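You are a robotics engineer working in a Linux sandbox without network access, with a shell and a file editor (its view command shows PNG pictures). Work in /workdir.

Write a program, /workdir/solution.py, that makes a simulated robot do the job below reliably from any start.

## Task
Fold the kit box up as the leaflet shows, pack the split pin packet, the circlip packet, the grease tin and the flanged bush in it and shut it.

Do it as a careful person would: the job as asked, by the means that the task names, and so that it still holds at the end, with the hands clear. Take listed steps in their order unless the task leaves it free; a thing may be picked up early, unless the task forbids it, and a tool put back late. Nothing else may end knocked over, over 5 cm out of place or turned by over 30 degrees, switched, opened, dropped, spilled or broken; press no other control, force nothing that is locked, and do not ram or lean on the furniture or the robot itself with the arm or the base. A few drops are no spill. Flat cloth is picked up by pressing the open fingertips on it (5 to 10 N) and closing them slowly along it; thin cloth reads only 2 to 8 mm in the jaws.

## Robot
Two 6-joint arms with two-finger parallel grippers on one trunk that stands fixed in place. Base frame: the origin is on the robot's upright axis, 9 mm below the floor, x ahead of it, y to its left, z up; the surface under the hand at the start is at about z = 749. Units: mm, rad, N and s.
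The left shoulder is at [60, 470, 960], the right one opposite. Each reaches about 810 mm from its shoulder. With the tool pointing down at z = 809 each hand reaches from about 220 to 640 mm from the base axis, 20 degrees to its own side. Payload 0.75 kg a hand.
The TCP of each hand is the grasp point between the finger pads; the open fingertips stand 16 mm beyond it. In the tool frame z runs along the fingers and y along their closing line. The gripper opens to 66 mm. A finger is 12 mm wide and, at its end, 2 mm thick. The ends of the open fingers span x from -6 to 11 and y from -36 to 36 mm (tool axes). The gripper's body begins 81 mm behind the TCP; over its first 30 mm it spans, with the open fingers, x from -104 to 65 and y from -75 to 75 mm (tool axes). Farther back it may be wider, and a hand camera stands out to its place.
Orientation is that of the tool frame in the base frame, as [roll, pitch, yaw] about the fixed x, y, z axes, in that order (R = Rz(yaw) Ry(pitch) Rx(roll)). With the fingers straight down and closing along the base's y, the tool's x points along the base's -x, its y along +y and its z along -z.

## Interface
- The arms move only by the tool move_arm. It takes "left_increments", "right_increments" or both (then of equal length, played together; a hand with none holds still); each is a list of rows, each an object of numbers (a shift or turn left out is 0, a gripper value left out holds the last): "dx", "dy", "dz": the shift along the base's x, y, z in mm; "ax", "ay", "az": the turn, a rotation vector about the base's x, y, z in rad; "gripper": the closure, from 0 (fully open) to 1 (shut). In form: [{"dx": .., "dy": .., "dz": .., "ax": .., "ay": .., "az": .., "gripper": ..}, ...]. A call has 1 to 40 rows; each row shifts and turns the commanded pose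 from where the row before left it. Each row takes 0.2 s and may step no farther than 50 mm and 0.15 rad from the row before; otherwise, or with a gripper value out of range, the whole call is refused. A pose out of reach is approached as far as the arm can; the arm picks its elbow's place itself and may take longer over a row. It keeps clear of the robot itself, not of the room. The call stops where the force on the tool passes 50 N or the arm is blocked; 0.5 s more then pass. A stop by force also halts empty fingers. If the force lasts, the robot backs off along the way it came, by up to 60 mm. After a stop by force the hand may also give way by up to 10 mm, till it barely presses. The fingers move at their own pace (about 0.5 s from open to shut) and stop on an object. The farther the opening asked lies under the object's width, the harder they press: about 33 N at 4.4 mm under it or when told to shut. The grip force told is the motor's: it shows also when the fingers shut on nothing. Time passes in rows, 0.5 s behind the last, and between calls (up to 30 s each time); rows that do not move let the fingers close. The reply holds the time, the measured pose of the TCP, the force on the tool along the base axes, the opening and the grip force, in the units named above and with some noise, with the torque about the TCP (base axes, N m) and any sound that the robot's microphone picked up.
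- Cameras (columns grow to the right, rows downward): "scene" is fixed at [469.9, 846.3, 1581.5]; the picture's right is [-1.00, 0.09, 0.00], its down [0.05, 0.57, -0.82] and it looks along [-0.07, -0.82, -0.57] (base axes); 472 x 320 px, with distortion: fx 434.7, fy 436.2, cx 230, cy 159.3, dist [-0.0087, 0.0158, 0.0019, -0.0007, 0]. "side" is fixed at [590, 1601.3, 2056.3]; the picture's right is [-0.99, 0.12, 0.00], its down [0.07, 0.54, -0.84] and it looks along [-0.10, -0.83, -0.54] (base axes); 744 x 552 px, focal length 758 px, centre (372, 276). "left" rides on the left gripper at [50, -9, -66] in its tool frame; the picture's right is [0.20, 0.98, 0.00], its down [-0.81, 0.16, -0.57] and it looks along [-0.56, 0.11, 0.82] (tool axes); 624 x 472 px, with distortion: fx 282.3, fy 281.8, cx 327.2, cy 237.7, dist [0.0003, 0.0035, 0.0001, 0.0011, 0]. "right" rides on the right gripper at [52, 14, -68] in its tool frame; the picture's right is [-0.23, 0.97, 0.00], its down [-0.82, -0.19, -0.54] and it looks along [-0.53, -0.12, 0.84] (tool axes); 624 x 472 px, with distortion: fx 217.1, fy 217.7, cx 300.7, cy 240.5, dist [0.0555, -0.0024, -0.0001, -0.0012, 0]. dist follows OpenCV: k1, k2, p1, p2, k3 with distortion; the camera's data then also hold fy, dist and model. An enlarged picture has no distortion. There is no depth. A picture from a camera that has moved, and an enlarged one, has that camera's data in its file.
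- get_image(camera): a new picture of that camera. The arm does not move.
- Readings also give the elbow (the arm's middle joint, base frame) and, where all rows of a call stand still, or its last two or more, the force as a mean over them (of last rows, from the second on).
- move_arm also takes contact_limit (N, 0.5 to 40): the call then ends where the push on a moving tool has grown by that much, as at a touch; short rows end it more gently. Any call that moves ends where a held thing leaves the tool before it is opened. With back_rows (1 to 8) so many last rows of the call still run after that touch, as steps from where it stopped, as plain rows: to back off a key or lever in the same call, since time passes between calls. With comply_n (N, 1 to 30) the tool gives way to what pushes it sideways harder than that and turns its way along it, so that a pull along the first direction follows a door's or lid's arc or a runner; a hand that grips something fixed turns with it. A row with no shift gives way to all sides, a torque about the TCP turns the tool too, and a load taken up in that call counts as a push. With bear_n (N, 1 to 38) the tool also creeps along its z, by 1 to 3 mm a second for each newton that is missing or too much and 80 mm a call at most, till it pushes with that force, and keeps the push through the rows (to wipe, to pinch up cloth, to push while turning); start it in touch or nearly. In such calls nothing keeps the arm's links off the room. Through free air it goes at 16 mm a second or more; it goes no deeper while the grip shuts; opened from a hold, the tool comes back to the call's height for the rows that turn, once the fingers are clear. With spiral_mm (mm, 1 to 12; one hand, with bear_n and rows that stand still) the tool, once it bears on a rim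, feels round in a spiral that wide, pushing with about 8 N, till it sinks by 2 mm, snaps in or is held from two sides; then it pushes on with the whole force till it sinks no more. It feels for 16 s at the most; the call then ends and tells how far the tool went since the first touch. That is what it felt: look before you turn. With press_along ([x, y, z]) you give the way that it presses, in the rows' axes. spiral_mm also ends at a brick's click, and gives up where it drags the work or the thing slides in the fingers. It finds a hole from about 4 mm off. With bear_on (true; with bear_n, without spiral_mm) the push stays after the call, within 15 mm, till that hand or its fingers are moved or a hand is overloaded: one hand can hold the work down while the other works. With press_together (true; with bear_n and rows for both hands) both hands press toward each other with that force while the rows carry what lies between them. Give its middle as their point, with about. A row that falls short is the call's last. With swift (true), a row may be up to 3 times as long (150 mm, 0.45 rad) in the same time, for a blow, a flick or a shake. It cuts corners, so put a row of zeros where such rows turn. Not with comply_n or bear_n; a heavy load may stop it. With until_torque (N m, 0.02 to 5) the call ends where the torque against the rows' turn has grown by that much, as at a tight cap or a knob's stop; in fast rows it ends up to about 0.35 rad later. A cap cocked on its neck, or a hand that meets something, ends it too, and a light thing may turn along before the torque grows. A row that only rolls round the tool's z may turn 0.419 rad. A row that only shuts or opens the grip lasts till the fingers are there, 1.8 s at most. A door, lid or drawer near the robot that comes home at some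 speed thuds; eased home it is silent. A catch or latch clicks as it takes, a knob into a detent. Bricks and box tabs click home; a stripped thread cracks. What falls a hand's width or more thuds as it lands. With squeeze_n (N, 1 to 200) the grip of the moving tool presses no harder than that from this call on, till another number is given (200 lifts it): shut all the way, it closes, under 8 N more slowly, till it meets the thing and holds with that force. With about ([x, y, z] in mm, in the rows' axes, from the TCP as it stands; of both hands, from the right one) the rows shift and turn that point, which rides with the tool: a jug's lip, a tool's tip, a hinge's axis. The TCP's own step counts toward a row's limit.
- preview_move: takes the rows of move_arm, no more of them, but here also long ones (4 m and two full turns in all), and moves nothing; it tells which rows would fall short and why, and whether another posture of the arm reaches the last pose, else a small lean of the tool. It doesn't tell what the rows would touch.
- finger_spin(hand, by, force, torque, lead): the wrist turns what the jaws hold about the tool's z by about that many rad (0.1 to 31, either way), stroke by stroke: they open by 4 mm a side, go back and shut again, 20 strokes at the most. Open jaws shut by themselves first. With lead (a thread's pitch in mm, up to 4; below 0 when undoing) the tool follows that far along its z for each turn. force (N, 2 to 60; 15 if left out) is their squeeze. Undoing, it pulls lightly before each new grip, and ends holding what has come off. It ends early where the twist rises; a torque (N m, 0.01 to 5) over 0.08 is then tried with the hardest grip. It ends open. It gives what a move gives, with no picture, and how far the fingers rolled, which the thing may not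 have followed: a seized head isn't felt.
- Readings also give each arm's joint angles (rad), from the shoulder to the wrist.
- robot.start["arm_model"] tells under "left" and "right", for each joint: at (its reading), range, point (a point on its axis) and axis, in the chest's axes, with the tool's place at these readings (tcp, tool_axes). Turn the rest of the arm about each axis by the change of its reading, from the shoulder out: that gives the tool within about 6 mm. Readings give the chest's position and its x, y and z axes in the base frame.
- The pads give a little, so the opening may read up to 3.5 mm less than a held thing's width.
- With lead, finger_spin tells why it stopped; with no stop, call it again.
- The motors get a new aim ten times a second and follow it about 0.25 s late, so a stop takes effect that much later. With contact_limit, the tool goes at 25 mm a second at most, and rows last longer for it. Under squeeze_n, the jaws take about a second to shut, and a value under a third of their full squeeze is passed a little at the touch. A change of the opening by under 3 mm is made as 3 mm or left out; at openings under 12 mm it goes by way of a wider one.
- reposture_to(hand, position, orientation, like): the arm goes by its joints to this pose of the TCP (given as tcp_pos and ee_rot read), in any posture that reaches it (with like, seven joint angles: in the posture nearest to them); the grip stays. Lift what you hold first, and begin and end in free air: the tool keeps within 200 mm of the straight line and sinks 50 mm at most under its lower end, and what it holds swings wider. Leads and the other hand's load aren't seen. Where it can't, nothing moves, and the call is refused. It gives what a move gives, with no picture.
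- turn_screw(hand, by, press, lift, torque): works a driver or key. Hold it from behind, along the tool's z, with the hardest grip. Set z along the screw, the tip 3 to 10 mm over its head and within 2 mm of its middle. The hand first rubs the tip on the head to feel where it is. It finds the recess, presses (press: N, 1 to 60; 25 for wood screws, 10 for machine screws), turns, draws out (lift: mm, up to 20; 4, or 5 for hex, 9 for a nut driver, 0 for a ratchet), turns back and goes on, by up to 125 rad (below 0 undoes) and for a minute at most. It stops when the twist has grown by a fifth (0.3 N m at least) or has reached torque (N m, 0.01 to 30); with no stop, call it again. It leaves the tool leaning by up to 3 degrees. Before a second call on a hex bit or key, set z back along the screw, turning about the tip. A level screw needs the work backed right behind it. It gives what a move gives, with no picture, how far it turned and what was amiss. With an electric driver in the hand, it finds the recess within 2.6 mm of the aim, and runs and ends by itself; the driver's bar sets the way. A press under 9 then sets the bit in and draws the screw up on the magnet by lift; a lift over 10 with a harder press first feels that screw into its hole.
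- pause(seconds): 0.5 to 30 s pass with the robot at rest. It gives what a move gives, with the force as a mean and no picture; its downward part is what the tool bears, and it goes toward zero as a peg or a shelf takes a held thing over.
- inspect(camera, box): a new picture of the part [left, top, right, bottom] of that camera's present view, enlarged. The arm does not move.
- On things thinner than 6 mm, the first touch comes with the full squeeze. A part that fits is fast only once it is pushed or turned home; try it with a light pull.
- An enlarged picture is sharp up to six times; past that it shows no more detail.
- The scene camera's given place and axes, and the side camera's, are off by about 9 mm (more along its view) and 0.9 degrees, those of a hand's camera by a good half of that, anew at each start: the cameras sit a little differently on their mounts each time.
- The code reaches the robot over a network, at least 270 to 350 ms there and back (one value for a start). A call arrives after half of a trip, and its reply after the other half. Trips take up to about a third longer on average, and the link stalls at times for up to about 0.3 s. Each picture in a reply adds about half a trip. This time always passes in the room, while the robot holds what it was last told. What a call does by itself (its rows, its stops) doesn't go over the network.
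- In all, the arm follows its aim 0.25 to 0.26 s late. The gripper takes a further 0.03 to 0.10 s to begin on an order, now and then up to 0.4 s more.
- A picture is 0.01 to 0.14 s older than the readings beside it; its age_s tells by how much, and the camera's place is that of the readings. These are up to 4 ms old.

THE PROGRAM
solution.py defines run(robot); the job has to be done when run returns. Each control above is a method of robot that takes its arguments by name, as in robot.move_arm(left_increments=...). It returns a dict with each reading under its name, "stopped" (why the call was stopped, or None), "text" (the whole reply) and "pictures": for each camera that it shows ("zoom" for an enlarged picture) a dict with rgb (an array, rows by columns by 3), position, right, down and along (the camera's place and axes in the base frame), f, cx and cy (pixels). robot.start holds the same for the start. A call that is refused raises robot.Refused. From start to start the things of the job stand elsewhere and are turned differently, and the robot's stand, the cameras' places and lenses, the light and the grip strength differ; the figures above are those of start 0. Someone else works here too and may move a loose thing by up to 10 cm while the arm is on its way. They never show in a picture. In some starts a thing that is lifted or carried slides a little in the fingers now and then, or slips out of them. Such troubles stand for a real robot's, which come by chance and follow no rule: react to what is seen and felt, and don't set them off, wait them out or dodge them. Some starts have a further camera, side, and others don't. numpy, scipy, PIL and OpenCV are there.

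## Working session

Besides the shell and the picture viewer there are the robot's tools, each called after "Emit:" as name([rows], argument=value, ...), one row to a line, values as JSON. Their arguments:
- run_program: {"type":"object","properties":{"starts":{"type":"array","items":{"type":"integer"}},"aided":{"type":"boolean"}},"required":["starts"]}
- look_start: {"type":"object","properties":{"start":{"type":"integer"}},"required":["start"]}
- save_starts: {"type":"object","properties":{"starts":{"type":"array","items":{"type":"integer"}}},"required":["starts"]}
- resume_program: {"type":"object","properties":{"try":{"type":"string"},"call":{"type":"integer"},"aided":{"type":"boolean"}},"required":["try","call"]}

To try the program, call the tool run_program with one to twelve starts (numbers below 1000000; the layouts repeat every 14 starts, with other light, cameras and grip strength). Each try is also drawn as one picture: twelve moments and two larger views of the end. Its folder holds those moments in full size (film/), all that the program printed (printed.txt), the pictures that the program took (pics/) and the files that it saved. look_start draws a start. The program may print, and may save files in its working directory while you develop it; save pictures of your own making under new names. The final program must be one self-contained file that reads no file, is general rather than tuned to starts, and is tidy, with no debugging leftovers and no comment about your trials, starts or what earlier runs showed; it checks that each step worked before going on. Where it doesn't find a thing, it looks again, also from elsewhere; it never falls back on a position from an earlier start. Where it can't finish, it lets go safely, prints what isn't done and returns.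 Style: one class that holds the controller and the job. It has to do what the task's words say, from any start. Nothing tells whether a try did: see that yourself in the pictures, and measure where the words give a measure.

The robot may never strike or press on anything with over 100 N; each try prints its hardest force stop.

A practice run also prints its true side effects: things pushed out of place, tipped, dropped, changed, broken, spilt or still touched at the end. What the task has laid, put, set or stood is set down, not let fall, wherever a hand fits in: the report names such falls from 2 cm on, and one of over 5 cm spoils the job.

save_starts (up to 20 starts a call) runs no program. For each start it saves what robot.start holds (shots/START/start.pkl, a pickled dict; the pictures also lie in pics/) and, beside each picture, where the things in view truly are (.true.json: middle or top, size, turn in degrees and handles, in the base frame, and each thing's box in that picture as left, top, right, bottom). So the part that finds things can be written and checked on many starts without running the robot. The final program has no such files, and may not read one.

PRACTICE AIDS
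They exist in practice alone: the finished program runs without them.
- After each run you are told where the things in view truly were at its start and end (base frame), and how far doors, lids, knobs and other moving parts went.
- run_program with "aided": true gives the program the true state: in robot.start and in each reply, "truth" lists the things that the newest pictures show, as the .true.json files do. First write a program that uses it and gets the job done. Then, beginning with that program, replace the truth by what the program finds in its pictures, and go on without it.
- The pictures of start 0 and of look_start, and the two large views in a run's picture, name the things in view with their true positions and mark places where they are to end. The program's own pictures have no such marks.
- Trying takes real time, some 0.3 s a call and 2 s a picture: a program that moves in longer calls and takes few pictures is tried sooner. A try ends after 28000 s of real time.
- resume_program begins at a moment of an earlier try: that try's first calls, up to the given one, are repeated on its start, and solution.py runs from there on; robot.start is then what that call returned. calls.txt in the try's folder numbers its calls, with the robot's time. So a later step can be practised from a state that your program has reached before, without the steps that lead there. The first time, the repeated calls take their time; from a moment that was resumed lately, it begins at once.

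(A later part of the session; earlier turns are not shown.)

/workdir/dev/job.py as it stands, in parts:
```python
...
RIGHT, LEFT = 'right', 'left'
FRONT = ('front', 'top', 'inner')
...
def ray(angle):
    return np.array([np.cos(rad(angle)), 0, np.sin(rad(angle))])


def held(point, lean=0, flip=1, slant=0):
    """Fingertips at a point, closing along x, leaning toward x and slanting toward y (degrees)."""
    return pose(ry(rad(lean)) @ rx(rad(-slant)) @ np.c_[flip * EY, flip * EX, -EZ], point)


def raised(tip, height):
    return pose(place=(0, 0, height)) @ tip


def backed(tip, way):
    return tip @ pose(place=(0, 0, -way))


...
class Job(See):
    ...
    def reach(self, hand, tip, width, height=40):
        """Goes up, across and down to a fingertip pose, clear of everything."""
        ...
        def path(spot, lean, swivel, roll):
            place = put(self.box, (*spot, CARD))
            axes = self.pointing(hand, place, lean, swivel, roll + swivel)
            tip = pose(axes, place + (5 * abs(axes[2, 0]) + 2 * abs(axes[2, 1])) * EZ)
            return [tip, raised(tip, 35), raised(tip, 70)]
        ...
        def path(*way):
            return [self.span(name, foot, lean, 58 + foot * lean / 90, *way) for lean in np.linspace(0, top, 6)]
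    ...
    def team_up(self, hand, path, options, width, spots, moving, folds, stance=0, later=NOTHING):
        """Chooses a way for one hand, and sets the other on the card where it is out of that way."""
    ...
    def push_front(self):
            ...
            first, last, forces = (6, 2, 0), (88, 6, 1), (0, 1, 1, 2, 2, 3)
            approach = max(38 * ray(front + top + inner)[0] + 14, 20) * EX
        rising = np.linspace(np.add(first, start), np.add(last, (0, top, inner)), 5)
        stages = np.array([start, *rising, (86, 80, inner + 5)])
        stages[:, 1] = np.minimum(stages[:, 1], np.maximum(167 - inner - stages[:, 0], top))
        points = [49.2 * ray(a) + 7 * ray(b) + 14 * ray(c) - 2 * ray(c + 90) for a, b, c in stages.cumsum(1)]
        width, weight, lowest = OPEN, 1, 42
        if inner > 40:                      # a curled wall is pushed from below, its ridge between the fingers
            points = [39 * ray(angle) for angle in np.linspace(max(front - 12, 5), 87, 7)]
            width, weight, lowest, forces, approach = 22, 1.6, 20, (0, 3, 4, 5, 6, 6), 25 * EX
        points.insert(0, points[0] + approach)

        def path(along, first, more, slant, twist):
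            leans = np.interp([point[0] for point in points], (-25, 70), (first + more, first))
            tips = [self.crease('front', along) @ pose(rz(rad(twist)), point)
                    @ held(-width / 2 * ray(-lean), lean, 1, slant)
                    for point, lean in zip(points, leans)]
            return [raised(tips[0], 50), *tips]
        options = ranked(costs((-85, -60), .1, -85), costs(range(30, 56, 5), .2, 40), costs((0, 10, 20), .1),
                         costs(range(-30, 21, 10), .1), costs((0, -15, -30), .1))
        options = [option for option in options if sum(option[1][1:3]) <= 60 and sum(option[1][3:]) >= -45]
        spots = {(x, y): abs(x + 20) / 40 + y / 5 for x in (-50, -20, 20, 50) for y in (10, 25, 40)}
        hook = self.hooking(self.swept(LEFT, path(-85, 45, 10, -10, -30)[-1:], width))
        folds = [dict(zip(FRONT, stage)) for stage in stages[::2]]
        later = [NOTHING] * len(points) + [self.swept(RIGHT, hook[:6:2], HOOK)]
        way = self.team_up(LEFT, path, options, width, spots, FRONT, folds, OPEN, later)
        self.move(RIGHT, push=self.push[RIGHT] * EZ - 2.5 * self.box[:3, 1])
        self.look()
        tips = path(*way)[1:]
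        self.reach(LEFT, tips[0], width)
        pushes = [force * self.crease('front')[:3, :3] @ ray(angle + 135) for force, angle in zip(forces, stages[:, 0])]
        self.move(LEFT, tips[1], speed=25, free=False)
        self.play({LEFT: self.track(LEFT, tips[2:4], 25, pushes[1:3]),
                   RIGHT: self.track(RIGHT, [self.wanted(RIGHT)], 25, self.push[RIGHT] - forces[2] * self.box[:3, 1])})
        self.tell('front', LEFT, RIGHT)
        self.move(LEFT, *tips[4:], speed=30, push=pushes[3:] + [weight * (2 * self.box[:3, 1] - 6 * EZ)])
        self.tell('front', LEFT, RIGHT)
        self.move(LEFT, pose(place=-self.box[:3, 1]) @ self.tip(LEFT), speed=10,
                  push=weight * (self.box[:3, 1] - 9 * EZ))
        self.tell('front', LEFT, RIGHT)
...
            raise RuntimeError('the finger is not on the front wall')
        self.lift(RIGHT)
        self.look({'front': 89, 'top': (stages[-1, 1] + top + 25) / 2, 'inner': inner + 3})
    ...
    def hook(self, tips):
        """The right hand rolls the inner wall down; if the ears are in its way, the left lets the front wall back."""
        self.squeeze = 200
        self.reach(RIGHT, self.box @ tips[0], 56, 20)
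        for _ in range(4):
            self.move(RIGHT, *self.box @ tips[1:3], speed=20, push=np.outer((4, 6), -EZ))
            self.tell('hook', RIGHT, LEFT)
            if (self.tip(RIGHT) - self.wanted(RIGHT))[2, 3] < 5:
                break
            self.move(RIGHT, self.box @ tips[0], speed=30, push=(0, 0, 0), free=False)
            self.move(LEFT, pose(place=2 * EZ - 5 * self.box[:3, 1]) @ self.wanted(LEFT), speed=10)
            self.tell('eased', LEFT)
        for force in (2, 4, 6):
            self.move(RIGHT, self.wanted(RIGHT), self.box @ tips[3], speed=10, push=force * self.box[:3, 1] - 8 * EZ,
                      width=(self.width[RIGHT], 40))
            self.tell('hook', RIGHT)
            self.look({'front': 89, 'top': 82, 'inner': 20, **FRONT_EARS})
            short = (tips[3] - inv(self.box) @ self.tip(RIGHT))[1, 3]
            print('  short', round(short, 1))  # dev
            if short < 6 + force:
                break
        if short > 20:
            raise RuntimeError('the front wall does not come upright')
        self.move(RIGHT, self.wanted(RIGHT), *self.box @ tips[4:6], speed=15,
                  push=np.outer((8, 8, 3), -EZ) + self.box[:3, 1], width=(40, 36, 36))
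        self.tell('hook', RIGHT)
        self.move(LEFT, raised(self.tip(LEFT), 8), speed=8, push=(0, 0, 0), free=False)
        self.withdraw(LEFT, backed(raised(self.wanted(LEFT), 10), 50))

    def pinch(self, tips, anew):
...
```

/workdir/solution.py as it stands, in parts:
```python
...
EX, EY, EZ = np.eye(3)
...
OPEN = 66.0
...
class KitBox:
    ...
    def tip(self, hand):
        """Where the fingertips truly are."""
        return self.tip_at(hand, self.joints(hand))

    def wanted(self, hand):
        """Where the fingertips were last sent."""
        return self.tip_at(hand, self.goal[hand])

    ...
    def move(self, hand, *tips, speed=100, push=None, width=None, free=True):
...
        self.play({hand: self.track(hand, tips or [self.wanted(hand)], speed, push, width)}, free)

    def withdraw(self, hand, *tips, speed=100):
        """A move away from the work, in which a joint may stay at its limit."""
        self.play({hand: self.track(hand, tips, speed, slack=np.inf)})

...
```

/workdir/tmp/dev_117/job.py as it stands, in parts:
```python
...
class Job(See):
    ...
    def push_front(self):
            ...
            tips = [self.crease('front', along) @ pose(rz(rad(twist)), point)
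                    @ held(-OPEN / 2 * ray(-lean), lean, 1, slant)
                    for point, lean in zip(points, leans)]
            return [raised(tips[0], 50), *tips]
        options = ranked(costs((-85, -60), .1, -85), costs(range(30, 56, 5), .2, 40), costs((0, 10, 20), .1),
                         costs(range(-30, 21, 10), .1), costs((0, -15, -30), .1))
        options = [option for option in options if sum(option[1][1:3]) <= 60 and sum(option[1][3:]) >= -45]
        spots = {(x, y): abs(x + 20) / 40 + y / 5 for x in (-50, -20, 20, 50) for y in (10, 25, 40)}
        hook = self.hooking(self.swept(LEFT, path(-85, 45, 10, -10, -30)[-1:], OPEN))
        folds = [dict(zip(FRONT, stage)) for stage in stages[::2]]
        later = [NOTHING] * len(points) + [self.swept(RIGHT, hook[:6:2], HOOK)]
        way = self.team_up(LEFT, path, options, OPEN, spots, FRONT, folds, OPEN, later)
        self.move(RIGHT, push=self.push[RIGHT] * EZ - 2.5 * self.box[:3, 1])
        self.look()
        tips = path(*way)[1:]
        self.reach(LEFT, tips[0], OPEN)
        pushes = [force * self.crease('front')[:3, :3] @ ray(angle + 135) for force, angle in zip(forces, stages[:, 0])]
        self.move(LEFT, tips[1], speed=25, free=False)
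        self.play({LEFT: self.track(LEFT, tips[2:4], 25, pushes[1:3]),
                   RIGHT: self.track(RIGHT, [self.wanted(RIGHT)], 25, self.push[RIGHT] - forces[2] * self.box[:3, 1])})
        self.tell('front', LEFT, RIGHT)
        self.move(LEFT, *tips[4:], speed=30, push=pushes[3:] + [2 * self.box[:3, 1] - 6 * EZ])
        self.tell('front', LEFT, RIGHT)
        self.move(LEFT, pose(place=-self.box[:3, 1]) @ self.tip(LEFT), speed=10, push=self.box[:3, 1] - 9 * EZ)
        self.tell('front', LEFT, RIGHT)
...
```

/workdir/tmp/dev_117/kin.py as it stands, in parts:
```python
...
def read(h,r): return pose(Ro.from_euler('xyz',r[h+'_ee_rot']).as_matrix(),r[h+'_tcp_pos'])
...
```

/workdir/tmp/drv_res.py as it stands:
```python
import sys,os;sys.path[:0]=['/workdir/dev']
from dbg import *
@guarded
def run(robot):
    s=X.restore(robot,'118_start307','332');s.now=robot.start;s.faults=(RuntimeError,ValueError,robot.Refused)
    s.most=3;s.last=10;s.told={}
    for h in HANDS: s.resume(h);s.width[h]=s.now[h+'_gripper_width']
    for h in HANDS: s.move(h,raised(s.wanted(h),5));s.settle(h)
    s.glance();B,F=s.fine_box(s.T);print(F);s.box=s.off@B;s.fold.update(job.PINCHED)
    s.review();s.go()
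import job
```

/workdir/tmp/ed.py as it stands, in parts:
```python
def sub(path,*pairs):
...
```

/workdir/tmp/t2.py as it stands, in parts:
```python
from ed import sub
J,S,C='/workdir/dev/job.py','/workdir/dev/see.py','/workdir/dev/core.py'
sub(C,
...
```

```bash
cd /workdir; cp tmp/sol_117.py solution.py; cat runs/120_start307/full.txt | cut -c1-230 | head -90
```

```text
{'inner': 71.3, ('back ear', 1): 78.9, ('side', 1): 87.8, 'top': 40.0, ('back ear', -1): 79.2, ('side', -1): 88.2, 'front': 51.9, 'back': -0.0, ('front ear', -1): 86.0, 'lid': 0.0}
[348] look 0.62 BAD inner 111/71 BAD Lfe 96/86: box[-1 0 0] y-0 t0 Lbe=79 Lfe=86 Ls=88 Rbe=79 Rs=88 front=52 inner=71 top=40
   choose r (0, 0) 18
[358] review BAD Lfe 96/86: box[-1 0 0] y-0 t0 Rfe=86
STEP 9 lock the front wall t=1048 call 358
  short -0.0
  short 0.0
  short 0.0
   move to [ 398. -248.] -110 [-99, (23, -3), (25, -99), (26, 7)]
   choose r (('side', 1), 0, -1, 0) 18
[362] carried: box[12 4 0] y-14 t0 Rs=85 | r [111.5 -20.9 28.3] e[-1.2 0.4 -1.1] F[-1 2 -2] w2 g21
[367] look 0.64 BAD Lfe 96/86: box[0 1 0] y-0 t0 Rfe=83
   choose r (1, 55, 0, 0) 18
   choose l (-85, 40, 10, -10, -15) 7
   choose r ((-20, 10), 0, -60, 0) 16
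   choose l (-85, 40, 10, 0, -30) 5
   choose r ((-20, 10), 0, -60, 0) 16
   choose l (-85, 35, 20, 0, -30) 7
   choose r ((-20, 10), 0, -60, 0) 16
   choose l (-85, 45, 0, 0, -30) 4
   choose r ((-20, 10), 0, -60, 0) 16
   choose l (-85, 30, 20, -10, -15) 7
   choose r ((-20, 10), 0, -60, 0) 16
   choose l (-85, 40, 0, -10, -30) 4
   choose r ((-20, 10), 0, -60, 0) 16
[375] look 0.66 BAD Lfe 96/86: box[ 0 -1 0] y-0 t0
[380] front: box[ 0 -1 0] y-0 t0 Lfe=90 front=90 | l [-90.2 -81.7 40.9] e[-7.2 4.8 -0.2] F[ 1 -3 -2] w23 g0 | r [-17.5 6.3 2.6] e[ 3. -2.4 -0.4] F[ 0 8 35] w66 g0
[381] front: box[ 0 -1 0] y-0 t0 Lfe=101 | l [-76. -80.8 40.4] e[ 7.1 -14.5 -8.1] F[ -6 -13 10] w23 g0 | r [-17.6 6.1 2.6] e[ 2.8 -2.6 -0.4] F[ 0 8 26] w66 g0
[382] front: box[ 0 -1 0] y-0 t0 Lfe=88 front=73 | l [-89.7 -89.9 10.9] e[-13.8 -8.1 -29.5] F[-1 -3 1] w21 g0 | r [-17.7 6. 2.6] e[ 2.8 -2.7 -0.4] F[ 2 7 37] w66 g0
lock the front wall: the finger is not on the front wall
[392] look 0.59 BAD Lfe 96/85: box[-1 -1 0] y-0 t0 Lfe=85 front=52
   choose r (0, 0) 18
[406] review BAD Lfe 96/85: box[-2 -1 0] y0 t0
STEP 9 lock the front wall t=1165 call 406
  short 0.0
   choose r (1, 55, 0, 0) 18
   choose l (-85, 40, 10, -10, -15) 7
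   choose r ((-20, 25), 0, -30, 0) 18
   choose l (-85, 45, 0, 0, -30) 4
   choose r ((-20, 25), 0, -30, 0) 18
   choose l (-85, 35, 20, 0, -30) 7
   choose r ((-20, 25), 0, -30, 0) 18
   choose l (-85, 30, 20, -10, -15) 6
   choose r ((-20, 25), 0, -30, 0) 18
   choose l (-85, 35, 10, -10, -30) 6
   choose r ((-20, 25), 0, -30, 0) 18
   choose l (-85, 40, 0, -10, -30) 5
   choose r ((-20, 25), 0, -30, 0) 18
[417] look 0.67 BAD Lfe 96/85: box[-1 -1 0] y-0 t0
[423] front: box[-1 -1 0] y-0 t0 Lfe=91 Ls=86 Rs=83 front=90 inner=68 top=38 | l [-90.1 -80.5 41.7] e[-7.2 5.7 0.4] F[ 0 -4 -2] w21 g0 | r [-18. 23.8 2.6] e[ 0.9 -1.2 -0.4] F[ 4 6 31] w66 g0
[424] front: box[1 1 0] y-1 t0 Lfe=108 inner=56 top=44 | l [-87.7 -74.1 43. ] e[-4.6 -7.8 -5.5] F[-24 -29 22] w20 g0 | r [-15.7 26.1 2.2] e[ 3.2 1.1 -0.8] F[ 4 9 25] w66 g0
[425] front: box[1 1 0] y-1 t0 Lfe=91 inner=57 top=40 | l [-89.2 -78. 40. ] e[-1.5 -2.9 -2.9] F[ 1 -2 13] w23 g4 | r [-15.8 25.7 2.5] e[ 3. 0.7 -0.5] F[ 3 8 33] w66 g0
[431] look 0.58 BAD inner 72/57 BAD top 70/40: box[0 0 0] y-0 t0
[431] front: box[0 0 0] y-0 t0 | l [-88.6 -80.9 40.2] e[-1.4 -2.9 -2.8] F[ 0 -1 13] w23 g4
   choose r (1, 70, 0, 0) 18
[436] hook: box[0 0 0] y-0 t0 inner=66 | r [ 73.6 -62.1 43.7] e[ 3.6 -1.9 -2.9] F[ 0 -1 1] w56 g0 | l [-88.6 -81. 40.1] e[-1.4 -3. -2.8] F[ 1 -2 12] w23 g4
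[437] hook: box[0 5 0] y1 t0 Lfe=89 front=86 inner=75 | r [ 75.3 -49.8 41.4] e[ 5.3 0.6 -3. ] F[ 2 -2 2] w39 g0
[441] look 0.58 BAD inner 18/75 BAD top 97/40: box[0 0 0] y0 t0 Rfe=89
  short 5.5
[442] hook: box[0 1 0] y0 t0 Lfe=92 Rfe=92 Rs=86 front=91 inner=103 top=44 | r [ 70.2 -56.6 15.2] e[ 0.2 -0.4 0.8] F[ 2 -4 4] w37 g4
[445] hook: box[-1 6 1] y0 t1 Lfe=90 Rfe=90 Rs=88 inner=120 top=59 | r [ 69.7 -63. 16.9] e[-0.3 3.5 2.4] F[-1 0 3] w10 g31
[446] hook: box[2 5 0] y0 t0 | r [ 71.6 -63.9 13. ] e[ 1.6 0.6 -0.5] F[-1 2 0] w8 g28
[450] look 0.59 BAD Rfe 74/90 BAD inner 110/120 BAD front 79/90 BAD top 79/59: box[ 0 -1 0] y-0 t0
   choose l ((-70, -63.5, 54), 50, 0, 90) 5
[455] ridge: box[ 0 -1 0] y-0 t0 Ls=88 inner=119 top=61 | l [-60.1 -53.8 50.9] e[-0.7 -1. -0.4] F[-6 -3 14] w0 g3 | r [ 69.2 -69.6 12.9] e[ 2. 0.7 -0.6] F[-1 2 0] w9 g8
[457] ridge: box[ 0 -1 0] y-0 t0 inner=117 top=63 | l [-60.4 -53.9 50.7] e[-0.9 -1. -0.6] F[-1 -1 23] w0 g3 | r [ 69.1 -70. 12.8] e[ 1.9 0.3 -0.7] F[-2 1 0] w9 g9
[459] ridge: box[ 0 -1 1] y-0 t1 inner=114 top=66 | l [-60.8 -54.5 50.5] e[-1.4 -1.6 -0.7] F[ 0 -1 26] w0 g3 | r [ 68.8 -70.3 12.8] e[ 1.6 -0. -0.7] F[-4 2 0] w9 g6
  SOUND 462 heard: click, click
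[463] ridge: box[-1 -2 0] y-0 t0 inner=95 top=84 | l [-61.1 -54.4 48.6] e[-1.6 -1.6 -2.7] F[ 0 2 24] w0 g2 | r [ 69.6 -71.8 13.2] e[ 2.4 -1.5 -0.3] F[-1 1 -1] w14 g0
[471] look 0.62: box[0 0 0] y-0 t0
STEP 10 fold the right wing t=1293 call 471
ERROR SystemError('enough') [('run', 10), ('go', 129), ('work', 1419), ('begin', 127)]
```

```bash
cd /workdir; grep -n "def track" -A75 dev/core.py
```

```text
343:    def track(self, hand, tips, speed, push=None, width=None, slack=.02):
344-        """Rows through the fingertip poses, eased in and out; push and width change on the way."""
345-        rate, last = min(.55, speed / 60), self.wanted(hand)
346-        postures, places, times = [self.goal[hand]], [-1], [0]
347-        for index, tip in enumerate(tips):
348-            length, angle = norm(tip[:3, 3] - last[:3, 3]), norm(turn_of(tip[:3, :3] @ last[:3, :3].T))
349-            count = int(max(length / 8, angle / .03)) + 1
350-            for share in np.arange(1, count + 1) / count:
351-                q = self.joints_for(hand, blend(last, tip, share), postures[-1])
352-                times.append(times[-1] + max(length / count / speed, angle / count / rate,
353-                                             np.abs(q - postures[-1]).max() / rate / 1.2, 1e-3))
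354-                postures.append(q)
355-                places.append(index - 1 + share)
356-            last = tip
357-        asked, postures = postures, np.clip(postures, LOW, HIGH)
358-        if np.abs(postures - asked)[1:].max() > slack:
359-            raise RuntimeError(f'the {hand} hand cannot reach')
360-        count = int(np.ceil(times[-1] / .2)) + 2
361-        pace = np.minimum(1, np.minimum(np.arange(1, count + 1) / 2, np.arange(count, 0, -1) / 3))
362-        pushes = np.vstack([self.push[hand], self.push[hand] if push is None else push])
363-        widths = np.atleast_1d(self.width[hand] if width is None else width)
364-        rows = []
365-        for share in np.cumsum(pace) / pace.sum():
366-            place = np.interp(share * times[-1], times, places)
367-            stage = share if len(pushes) == 2 else place + 1
368-            rows.append((np.array([np.interp(share * times[-1], times, column) for column in postures.T]),
369-                         np.array([np.interp(stage, np.arange(len(pushes)), column) for column in pushes.T]),
370-                         np.interp(place, np.arange(len(widths)), widths)))
371-        return rows
372-
373-    def move(self, hand, *tips, speed=100, push=None, width=None, free=True):
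374-        """Moves the fingertips through these poses; `free` is false where something may hold them back."""
375-        self.play({hand: self.track(hand, tips or [self.wanted(hand)], speed, push, width)}, free)
376-
377-    def withdraw(self, hand, *tips, speed=100):
378-        """A move away from the work, in which a joint may stay at its limit."""
379-        self.play({hand: self.track(hand, tips, speed, slack=np.inf)})
380-
381-    def settle(self, hand, within=1.0):
382-        """Corrects the aim till the fingertips rest where they were sent."""
383-        for _ in range(3):
384-            if norm(self.tip(hand)[:3, 3] - self.wanted(hand)[:3, 3]) < within:
385-                break
386-            goal, self.goal[hand] = self.goal[hand], self.joints(hand)
387-            self.play({hand: [(goal, self.push[hand], self.width[hand])]})
388-
389-    def wait(self, seconds):
390-        if not self.dry:
391-            self.now = self.robot.pause(seconds=seconds)
392-
393-    def swing(self, hand, q, width=None):
394-        """Goes through free air by the joints."""
395-        start = self.goal[hand]
396-        tips = [self.tip_at(hand, start + share * (q - start)) for share in np.linspace(0, 1, 13)[1:]]
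397-        self.move(hand, *tips, speed=170, width=width)
398-
399-    # ------------------------------------------------------------------ cameras
400-
401-    @staticmethod
402-    def lens_pose(shot):
403-        u, _, v = np.linalg.svd(np.c_[shot['right'], shot['down'], shot['along']])
404-        return pose(u @ v, shot['position'])
405-
406-    @staticmethod
407-    def pixels(shot, points):
408-        """Projects points given in the camera's frame."""
409-        depth = np.maximum(points[..., 2], 1e-3)
410-        x, y = points[..., 0] / depth, points[..., 1] / depth
411-        k = shot.get('dist', np.zeros(5))
412-        r = np.minimum(x * x + y * y, 3.5)
413-        gain = 1 + r * (k[0] + r * (k[1] + r * k[4]))
414-        a, b = np.clip(x, -2, 2), np.clip(y, -2, 2)
415-        u = x * gain + 2 * k[2] * a * b + k[3] * (r + 2 * a * a)
416-        v = y * gain + 2 * k[3] * a * b + k[2] * (r + 2 * b * b)
417-        return np.stack([shot['f'] * u + shot['cx'], shot.get('fy', shot['f']) * v + shot['cy']], -1)
418-
```

```bash
cd /workdir; python - <<'E'
import sys;sys.path.insert(0,'tmp')
from ed import sub
sub('dev/job.py','''            points = [39 * ray(angle) for angle in np.linspace(max(front - 12, 5), 87, 7)]
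            width, weight, lowest, forces, approach = 22, 1.6, 20, (0, 3, 4, 5, 6, 6), 25 * EX
        points.insert(0, points[0] + approach)
''','''            points = [38 * ray(angle) for angle in (*np.linspace(max(front - 12, 5), 84, 6), 86)]
            width, weight, lowest, forces, approach = 24, 1.5, 20, (0, 2, 2, 3, 3, 3), 25 * EX
        points.insert(0, points[0] + approach)
        widths = [OPEN] * len(stages) + [width]
''','''                    @ held(-width / 2 * ray(-lean), lean, 1, slant)
                    for point, lean in zip(points, leans)]''','''                    @ held(-gap / 2 * ray(-lean), lean, 1, slant)
                    for point, lean, gap in zip(points, leans, widths)]''',
'''path(-85, 45, 10, -10, -30)[-1:], width))''','''path(-85, 45, 10, -10, -30)[-1:], OPEN))''',
'''self.team_up(LEFT, path, options, width, spots, FRONT, folds, OPEN, later)''','''self.team_up(LEFT, path, options, OPEN, spots, FRONT, folds, OPEN, later)''',
'''        self.reach(LEFT, tips[0], width)
        pushes''','''        self.reach(LEFT, tips[0], OPEN)
        pushes''',
'''speed=30, push=pushes[3:] + [weight * (2 * self.box[:3, 1] - 6 * EZ)])''','''speed=30, width=widths[4:],
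                  push=pushes[3:] + [weight * (2 * self.box[:3, 1] - 6 * EZ)])''')
E
cp tmp/drv_res.py solution.py
```

```text
(no output)
```

Emit:
resume_program(try="117_start307", call=449, aided=true)

```text
start 307: the program ran to its end; ended at 1349 s after 172 calls; force stops 0; side effects: none; picture: runs/121_start307/film.png
truly, at the start (base frame, mm): kit box middle [362.0, -285.0, 732.0], turned -101.0 degrees; split pin packet middle [444.0, 26.0, 744.0], turned -66.0 degrees; kit box inside top [364.0, -285.0, 733.0], turned -101.0 degrees; circlip packet middle [462.0, -73.0, 743.0], turned 149.0 degrees; grease tin middle [371.0, 33.0, 743.0], turned -152.0 degrees; flanged bush middle [349.0, -57.0, 743.0], turned -143.0 degrees; service kit tray middle [405.0, -4.0, 737.0], turned -95.0 degrees; kit box back wall middle [457.0, -304.0, 732.0], turned to -0.0 degrees (shut 90.0, open 0.0); kit box right side middle [337.0, -408.0, 732.0], turned to 0.0 degrees (shut 90.0, open 0.0); kit box front wall middle [268.0, -265.0, 732.0], turned to -0.0 degrees (shut 90.0, open 0.0); kit box right back ear middle [431.0, -427.0, 732.0], turned to 0.0 degrees (shut 90.0, open 0.0); kit box left side middle [387.0, -161.0, 732.0], turned to 0.0 degrees (shut 90.0, open 0.0); kit box wall top middle [241.0, -260.0, 732.0], turned to -0.0 degrees (shut 90.0, open 0.0); kit box left back ear middle [481.0, -180.0, 732.0], turned to 0.0 degrees (shut 90.0, open 0.0); kit box lid middle [546.0, -322.0, 732.0], turned to 0.0 degrees (shut 90.0, open 0.0); kit box right front ear middle [242.0, -389.0, 732.0], turned to -0.0 degrees (shut 90.0, open 0.0)
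truly, at the end (base frame, mm): kit box middle [405.0, -192.0, 740.0], turned -98.0 degrees; split pin packet middle [443.0, 28.0, 744.0], turned -66.0 degrees; kit box inside top [407.0, -192.0, 741.0], turned -98.0 degrees; circlip packet middle [461.0, -67.0, 743.0], turned 150.0 degrees; grease tin middle [370.0, 35.0, 743.0], turned -151.0 degrees; flanged bush middle [349.0, -55.0, 743.0], turned -142.0 degrees; kit box wall top middle [337.0, -185.0, 789.0], turned to 88.3 degrees (shut 90.0, open 0.0); kit box right side middle [391.0, -294.0, 759.0], turned to 89.2 degrees (shut 90.0, open 0.0); kit box left front ear middle [347.0, -112.0, 769.0], turned to 89.6 degrees (shut 90.0, open 0.0); kit box inner wall middle [341.0, -185.0, 765.0], turned to 90.9 degrees (shut 90.0, open 0.0); kit box front wall middle [334.0, -184.0, 765.0], turned to 89.4 degrees (shut 90.0, open 0.0); kit box left side middle [419.0, -93.0, 770.0], turned to 89.2 degrees (shut 90.0, open 0.0); kit box right back ear middle [468.0, -278.0, 760.0], turned to 78.4 degrees (shut 90.0, open 0.0); kit box left back ear middle [488.0, -129.0, 768.0], turned to 78.8 degrees (shut 90.0, open 0.0); kit box back wall middle [501.0, -205.0, 739.0], turned to -0.1 degrees (shut 90.0, open 0.0); service kit tray middle [405.0, -1.0, 737.0], turned -94.0 degrees
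truly, parts that move: kit box back wall turns from 90 (shut) to 0 (open) degrees: -0 at the start, -1.8 to 4.5 on the way, -0.1 at the end; kit box right side turns from 90 (shut) to 0 (open) degrees: 0 at the start, 0 to 89.5 on the way, 89.2 at the end; kit box front wall turns from 90 (shut) to 0 (open) degrees: -0 at the start, -0 to 90.6 on the way, 89.4 at the end; kit box right back ear turns from 90 (shut) to 0 (open) degrees: 0 at the start, 0 to 78.9 on the way, 78.4 at the end; kit box left side turns from 90 (shut) to 0 (open) degrees: 0 at the start, 0 to 89.5 on the way, 89.2 at the end; kit box wall top turns from 90 (shut) to 0 (open) degrees: -0 at the start, -0 to 89.7 on the way, 88.3 at the end; kit box left back ear turns from 90 (shut) to 0 (open) degrees: 0 at the start, 0 to 79.2 on the way, 78.8 at the end; kit box lid turns from 90 (shut) to 0 (open) degrees: 0 at the start, 0 to 0 on the way, 0 at the end
{'inner': 71.3, ('back ear', 1): 78.9, ('side', 1): 87.8, 'top': 40.0, ('back ear', -1): 79.2, ('side', -1): 88.2, 'front': 51.9, ('front ear', -1): 86.0, 'backlock the front wall: the right hand has no hold
ERROR SystemError('enough') [('run', 10), ('go', 129), ('work', 1421), ('begin', 127)]
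```

```bash
cd /workdir; cp tmp/sol_117.py solution.py; grep -v choose runs/121_start307/full.txt | cut -c1-230 | head -60
```

```text
{'inner': 71.3, ('back ear', 1): 78.9, ('side', 1): 87.8, 'top': 40.0, ('back ear', -1): 79.2, ('side', -1): 88.2, 'front': 51.9, ('front ear', -1): 86.0, 'back': -0.0, 'lid': 0.0}
[348] look 0.59 BAD inner 111/71 BAD Lfe 96/86: box[-1 0 0] y-0 t0 Lbe=79 Lfe=86 Ls=88 Rbe=79 Rs=88 front=52 inner=71 top=40
[358] review BAD Lfe 96/86: box[-1 0 0] y-0 t0 Rfe=86
STEP 9 lock the front wall t=1048 call 358
  short 0.0
  short -0.0
[365] look 0.68 BAD Lfe 96/86: box[0 0 0] y-0 t0
[370] front: box[0 0 0] y-0 t0 front=67 | l [-56.6 -59.4 47.2] e[-4. 5. -2.8] F[-4 -3 2] w66 g0 | r [23.4 38.8 3.5] e[ 2.7 -1. -0.8] F[ 3 0 31] w66 g0
[371] front: box[0 0 0] y-0 t0 Lfe=88 Rfe=88 front=76 inner=83 top=36 | l [-67.3 -56.6 32.5] e[ -9.9 7.5 -12.9] F[5 1 1] w51 g2 | r [23.3 38.8 3.5] e[ 2.6 -1. -0.8] F[ 3 1 30] w66 g0
[372] front: box[0 0 0] y-0 t0 Rs=89 front=84 inner=105 top=33 | l [-71. -60.8 25.8] e[-3.7 -3.2 -6.7] F[ 6 0 10] w34 g9 | r [23.4 38.9 3.4] e[ 2.6 -0.9 -0.9] F[ 1 1 32] w66 g0
[378] look 0.44 BAD Lfe 96/89 BAD inner 75/111 BAD front 80/88 BAD top 66/39: box[-3 -2 2] y0 t2 front=88 inner=111 top=39
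[378] front: box[-3 -2 2] y0 t2 | l [-73.3 -64.2 22.8] e[-4.7 -5.2 -9.7] F[ 3 0 11] w29 g9
[381] hook: box[-6 2 0] y2 t1 top=46 | r [ 55.7 -62. 44.8] e[ 0.7 -1.7 -1.8] F[0 0 2] w56 g0 | l [-74.7 -63.5 22. ] e[ -6.1 -4.5 -10.5] F[ 2 0 11] w26 g9
[382] hook: box[-6 3 0] y2 t1 | r [ 58.1 -50.7 41.3] e[ 3.1 -0.3 -3.1] F[ 1 -2 1] w39 g0
[386] look 0.65 BAD top 77/48 BAD inner 20/111: box[-2 0 0] y1 t0 top=48
  short 7.0
[387] hook: box[-4 3 0] y2 t0 top=49 | r [ 55.3 -55.8 13.4] e[ 0.3 0.3 -1. ] F[ 2 -2 1] w36 g0
  slip stop 5
  slip stop 1
[392] hook: box[-24 -2 11] y-1 t5 Rs=86 back=4 front=90 inner=118 top=38 | r [ 56.4 -64.6 13.9] e[ 1.4 1.9 -0.6] F[-2 3 0] w25 g29
[393] hook: box[-23 -4 17] y-0 t6 back=-1 inner=124 top=32 | r [ 57.5 -67.2 10.8] e[ 2.5 -2.7 -2.7] F[-1 3 0] w24 g32
[394] low: box[-24 -1 4] y-0 t3 Lfe=90 inner=115 top=36 | r [ 55.3 -63.3 7.2] e[ 0.3 -1.8 -1.8] F[ 1 -2 4] w30 g27
[395] low: box[-25 0 5] y-0 t3 back=1 inner=122 top=31 | r [ 54.9 -63.4 7.2] e[-0.1 -1.9 -1.8] F[ 0 -3 5] w28 g30
[396] high: box[-23 -3 25] y-0 t12 inner=125 top=29 | r [ 56.5 -63.8 14.2] e[ 1.5 -1.3 -2.3] F[-2 2 -2] w25 g32
[397] hook: box[-22 -5 16] y-0 t6 | r [ 56.1 -66.5 11.6] e[ 1.1 -2. -1.9] F[ 2 -2 1] w25 g32
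[398] low: box[-24 0 4] y-1 t2 inner=109 top=44 | r [ 54.6 -64.1 8. ] e[-0.4 -2.6 -1. ] F[ 1 -4 4] w31 g2
[399] low: box[-24 0 5] y-1 t2 inner=121 top=35 | r [ 54.5 -63.8 8. ] e[-0.5 -2.3 -1. ] F[ 1 -3 4] w26 g28
[400] high: box[-21 -1 25] y-0 t12 back=-1 inner=125 top=32 | r [ 57.1 -63.9 14.3] e[ 2.1 -1.4 -2.2] F[-1 3 -3] w23 g32
[401] hook: box[-21 -2 15] y-1 t6 | r [ 57.5 -66.2 10.6] e[ 2.5 -1.7 -2.9] F[ 1 -2 0] w23 g32
[402] low: box[-24 0 4] y-1 t2 inner=116 top=39 | r [ 54.3 -64. 6.6] e[-0.7 -2.5 -2.4] F[ 2 -3 4] w27 g24
[403] low: box[-24 1 4] y-1 t2 inner=124 top=33 | r [ 54.7 -64.2 6.6] e[-0.3 -2.7 -2.4] F[ 0 -3 3] w26 g29
[404] high: box[-21 -1 25] y-0 t12 inner=126 | r [ 57.4 -64. 13.8] e[ 2.4 -1.5 -2.7] F[-2 2 -2] w23 g29
[405] hook: box[-22 -2 15] y-1 t6 | r [ 56.5 -66.8 10.8] e[ 1.5 -2.3 -2.7] F[ 1 -1 0] w23 g29
[406] low: box[-23 1 3] y-1 t2 inner=110 top=45 | r [ 54.7 -64.4 7.1] e[-0.3 -2.9 -1.9] F[ 1 -4 4] w30 g2
[407] low: box[-23 2 4] y-1 t2 back=1 inner=124 top=34 | r [ 54.7 -63.9 7.2] e[-0.3 -2.4 -1.8] F[ 0 -5 4] w26 g29
[408] high: box[-22 -1 24] y-0 t11 back=-1 inner=126 | r [ 56.5 -64.1 13.3] e[ 1.5 -1.6 -3.2] F[-1 3 -3] w23 g32
[409] hook: box[-22 -2 16] y-1 t6 | r [ 56.7 -66. 11.3] e[ 1.7 -1.5 -2.2] F[ 2 -3 1] w23 g33
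[410] low: box[-24 1 4] y-2 t2 back=1 inner=113 top=42 | r [ 53.8 -63.9 7.7] e[-1.2 -2.4 -1.3] F[ 2 -4 6] w28 g4
[411] low: box[-24 2 4] y-2 t2 inner=123 top=34 | r [ 53.6 -63.9 7.4] e[-1.4 -2.4 -1.6] F[ 0 -4 6] w25 g26
[412] high: box[-21 -1 25] y-0 t12 back=-1 inner=126 | r [ 56.9 -64.4 13.6] e[ 1.9 -1.9 -2.9] F[-1 3 -2] w22 g31
[413] hook: box[-21 -1 14] y-1 t6 | r [ 57.1 -65.7 9.7] e[ 2.1 -1.2 -3.8] F[ 1 -2 0] w22 g30
[414] low: box[-23 3 3] y-2 t2 inner=111 top=44 | r [ 54.4 -62.9 6.9] e[-0.6 -1.4 -2.1] F[ 2 -5 4] w30 g2
[415] low: box[-23 4 4] y-2 t2 inner=123 top=34 | r [ 54. -62.8 7. ] e[-1. -1.3 -2. ] F[ 1 -5 5] w26 g28
[416] high: box[-21 0 24] y-0 t12 inner=126 | r [ 56.8 -63.5 13.3] e[ 1.8 -1. -3.2] F[-2 2 -2] w23 g32
[417] hook: box[-22 -2 15] y-1 t6 | r [ 56.3 -66.3 10.7] e[ 1.3 -1.8 -2.8] F[ 1 -2 0] w23 g32
lock the front wall: the right hand has no hold
[427] look 0.61 BAD inner 20/75 BAD top 77/35: box[-1 -1 0] y0 t0 Lfe=85 front=52 inner=75
[440] review BAD inner 83/75: box[ 0 -1 0] y1 t0 Rfe=85
STEP 9 lock the front wall t=1228 call 440
  short -0.0
[448] look 0.56: box[1 0 0] y0 t0
[455] front: box[1 0 0] y0 t0 front=63 top=40 | l [-83. -59.9 45.2] e[-5.4 4.5 -4.8] F[-4 -3 0] w66 g0 | r [22.5 24.8 2.5] e[ 1. -0.6 -0.5] F[ 2 2 32] w66 g0
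[456] front: box[1 2 0] y-1 t0 Lfe=89 Ls=86 front=88 inner=95 top=46 | l [-88.5 -61.4 36.1] e[-6.2 2.8 -9.3] F[5 1 1] w25 g2 | r [22.3 24.9 2.5] e[ 0.8 -0.5 -0.5] F[ 2 2 32] w66 g0
  slip stop 1
[458] front: box[1 2 0] y-1 t0 inner=103 top=48 | l [-91.6 -61.2 32.3] e[-3.1 1.2 -3.8] F[ 3 1 14] w24 g4 | r [21.8 24.8 2.5] e[ 0.2 -0.6 -0.5] F[ 4 0 22] w66 g0
[464] look 0.53 BAD inner 86/103 BAD top 60/48: box[-1 -1 1] y-0 t1
[464] front: box[-1 -1 1] y-0 t1 | l [-92.4 -63.9 32. ] e[-3.6 1.2 -4.1] F[ 0 -1 16] w24 g4
[468] hook: box[-1 -1 0] y-1 t0 | r [ 57.2 -61.7 43.5] e[ 2.2 -1.5 -3.1] F[ 1 -1 2] w56 g0 | l [-93. -63.6 31.6] e[-4.2 1.5 -4.5] F[ 0 -1 15] w24 g4
[469] hook: box[-2 1 0] y-0 t0 | r [ 58.9 -52.7 40.9] e[ 3.9 -2.3 -3.5] F[ 2 -3 1] w41 g1
[473] look 0.60 BAD top 76/48 BAD inner 86/103: box[ 0 -1 0] y-0 t0
```

```bash
cd /workdir; cmp solution.py tmp/sol_117.py && echo restored; grep -v choose runs/121_start307/full.txt | cut -c1-230 | sed -n 60,110p; grep choose runs/121_start307/full.txt | head -20; sed -n 508,565p dev/job.py
```

```text
restored
[473] look 0.60 BAD top 76/48 BAD inner 86/103: box[ 0 -1 0] y-0 t0
  short 4.0
[474] hook: box[-3 1 0] y2 t0 | r [ 55.4 -57.4 13.8] e[ 0.4 -1.2 -0.6] F[ 1 -4 4] w36 g1
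[477] hook: box[-30 -1 16] y3 t8 back=4 front=91 inner=121 top=58 | r [ 53.6 -65.4 16.1] e[-1.4 1.1 1.6] F[-2 3 -1] w9 g33
[478] hook: box[-23 4 16] y1 t5 back=-1 | r [ 55.8 -64.8 12.1] e[ 0.8 -0.3 -1.4] F[-3 3 -3] w8 g32
[481] look 0.28 BADPOSE [ 9.5 11.1] -1.6 BAD Rs 79/88 BAD front 64/90: box[-11 -11 16] y2 t5
[488] ridge: box[-11 -11 10] y1 t1 Ls=88 Rs=88 inner=119 top=61 | l [-44.1 -51.3 56.2] e[0.1 1.8 6.3] F[-2 -1 18] w0 g15 | r [ 69.9 -78.3 12.4] e[ 1.1 -0.5 -1.1] F[-2 3 -6] w9 g7
[490] ridge: box[-10 -12 10] y1 t2 | l [-44.5 -51.2 55.9] e[-0.3 1.9 6. ] F[ 1 0 24] w0 g15 | r [ 69.8 -78.7 12.2] e[ 1. -0.9 -1.3] F[-1 0 -7] w9 g7
[492] ridge: box[ -9 -13 9] y1 t2 inner=114 top=66 | l [-44.6 -52.3 54.7] e[-0.4 0.8 4.9] F[ 3 4 29] w0 g15 | r [ 69.5 -81.1 10.6] e[ 0.7 -3.3 -2.9] F[-3 0 -5] w9 g7
  SOUND 495 heard: click, click
[496] ridge: box[-11 -16 8] y-0 t4 inner=91 top=90 | l [-45.1 -55.3 50.7] e[-0.9 -2.3 0.8] F[ 1 1 24] w0 g14 | r [ 70.9 -83.4 11.1] e[ 2.1 -5.6 -2.4] F[-1 -1 -2] w14 g0
[504] look 0.33 BADPOSE [ 1.7 -3.2] 1.1 BAD top 54/88 BAD Ls 46/89: box[-2 3 8] y-1 t3
STEP 10 fold the right wing t=1347 call 504
ERROR SystemError('enough') [('run', 10), ('go', 129), ('work', 1421), ('begin', 127)]
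   choose r (0, 0) 18
   choose r (-1, 55, 0, 0) 18
   choose l (-85, 30, 0, -10, -30) 6
   choose r ((20, 40), 0, -60, 0) 18
   choose l (-85, 30, 0, -30, -15) 7
   choose r ((20, 10), 0, -30, 0) 16
   choose l (-60, 30, 0, -30, -15) 8
   choose r ((20, 40), 15, 90, 180) 18
   choose r (-1, 55, 0, 0) 18
   choose r (0, 0) 18
   choose r (-1, 55, 0, 0) 18
   choose l (-85, 30, 0, -10, -15) 8
   choose r ((20, 25), 0, -60, 0) 18
   choose r (-1, 55, 0, 0) 18
   choose l ((-55, -63.5, 54), 45, 10, 90) 11
    def push_front(self):
        """The left hand's lower finger raises the front wall and bears on it; the right hand holds the floor."""
        start = front, top, inner = [self.fold[name] for name in FRONT]
        if front < 20:
            first, last, forces = (6, 20, 5), (74, 20, 5), (0, 2, 4, 4, 4, 4)
            approach = 36 * ray(14)
        else:
            first, last, forces = (6, 2, 0), (88, 6, 1), (0, 1, 1, 2, 2, 3)
            approach = max(38 * ray(front + top + inner)[0] + 14, 20) * EX
        rising = np.linspace(np.add(first, start), np.add(last, (0, top, inner)), 5)
        stages = np.array([start, *rising, (86, 80, inner + 5)])
        stages[:, 1] = np.minimum(stages[:, 1], np.maximum(167 - inner - stages[:, 0], top))
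        points = [49.2 * ray(a) + 7 * ray(b) + 14 * ray(c) - 2 * ray(c + 90) for a, b, c in stages.cumsum(1)]
        width, weight, lowest = OPEN, 1, 42
        if inner > 40:                      # a curled wall is pushed from below, its ridge between the fingers
            points = [38 * ray(angle) for angle in (*np.linspace(max(front - 12, 5), 84, 6), 86)]
            width, weight, lowest, forces, approach = 24, 1.5, 20, (0, 2, 2, 3, 3, 3), 25 * EX
        points.insert(0, points[0] + approach)
        widths = [OPEN] * len(stages) + [width]

        def path(along, first, more, slant, twist):
            leans = np.interp([point[0] for point in points], (-25, 70), (first + more, first))
            tips = [self.crease('front', along) @ pose(rz(rad(twist)), point)
                    @ held(-gap / 2 * ray(-lean), lean, 1, slant)
                    for point, lean, gap in zip(points, leans, widths)]
            return [raised(tips[0], 50), *tips]
        options = ranked(costs((-85, -60), .1, -85), costs(range(30, 56, 5), .2, 40), costs((0, 10, 20), .1),
                         costs(range(-30, 21, 10), .1), costs((0, -15, -30), .1))
        options = [option for option in options if sum(option[1][1:3]) <= 60 and sum(option[1][3:]) >= -45]
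        spots = {(x, y): abs(x + 20) / 40 + y / 5 for x in (-50, -20, 20, 50) for y in (10, 25, 40)}
        hook = self.hooking(self.swept(LEFT, path(-85, 45, 10, -10, -30)[-1:], OPEN))
        folds = [dict(zip(FRONT, stage)) for stage in stages[::2]]
        later = [NOTHING] * len(points) + [self.swept(RIGHT, hook[:6:2], HOOK)]
        way = self.team_up(LEFT, path, options, OPEN, spots, FRONT, folds, OPEN, later)
        self.move(RIGHT, push=self.push[RIGHT] * EZ - 2.5 * self.box[:3, 1])
        self.look()
        tips = path(*way)[1:]
        self.reach(LEFT, tips[0], OPEN)
        pushes = [force * self.crease('front')[:3, :3] @ ray(angle + 135) for force, angle in zip(forces, stages[:, 0])]
        self.move(LEFT, tips[1], speed=25, free=False)
        self.play({LEFT: self.track(LEFT, tips[2:4], 25, pushes[1:3]),
                   RIGHT: self.track(RIGHT, [self.wanted(RIGHT)], 25, self.push[RIGHT] - forces[2] * self.box[:3, 1])})
        self.tell('front', LEFT, RIGHT)
        self.move(LEFT, *tips[4:], speed=30, width=widths[4:],
                  push=pushes[3:] + [weight * (2 * self.box[:3, 1] - 6 * EZ)])
        self.tell('front', LEFT, RIGHT)
        self.move(LEFT, pose(place=-self.box[:3, 1]) @ self.tip(LEFT), speed=10,
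                  push=weight * (self.box[:3, 1] - 9 * EZ))
        self.tell('front', LEFT, RIGHT)
        if not lowest < (self.tip(LEFT) - self.box)[2, 3] - width / 2 * abs(self.tip(LEFT)[2, 1]) < 72:
            raise RuntimeError('the finger is not on the front wall')
        self.lift(RIGHT)
        self.look({'front': 89, 'top': (stages[-1, 1] + top + 25) / 2, 'inner': inner + 3})
        self.tell('front', LEFT)
        if self.fold['front'] < 68:
            raise RuntimeError('the front wall is not up')

    def leaning(self, spots, overhang, skew, least=40):
```

View /workdir/runs/121_start307/film.png

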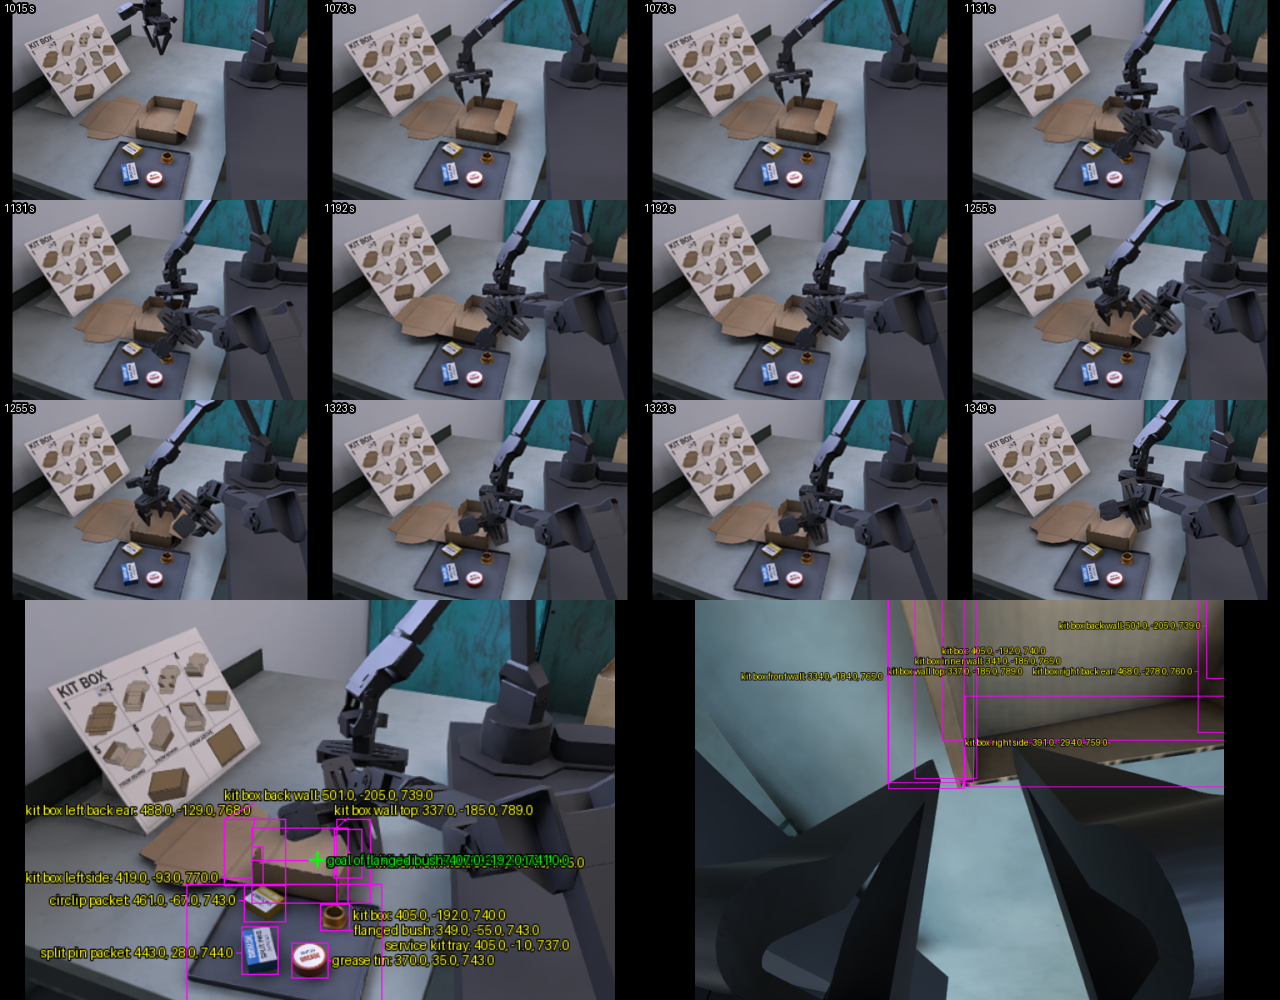

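```bash
cd /workdir; python - <<'E'
import sys;sys.path.insert(0,'tmp')
from ed import sub
t=open('dev/job.py').read()
if "width=min(self.width[LEFT] + 22, OPEN)" not in t:
    sub('dev/job.py','''        self.move(LEFT, raised(self.tip(LEFT), 8), speed=8, push=(0, 0, 0), free=False)
        self.withdraw(LEFT, backed(raised(self.wanted(LEFT), 10), 50))
''','''        self.move(LEFT, raised(self.tip(LEFT), 8), speed=8, push=(0, 0, 0), width=min(self.width[LEFT] + 22, OPEN),
                  free=False)
        self.withdraw(LEFT, backed(raised(self.wanted(LEFT), 10), 50))
''')
E
cp tmp/drv_res.py solution.py
```

```text
(no output)
```

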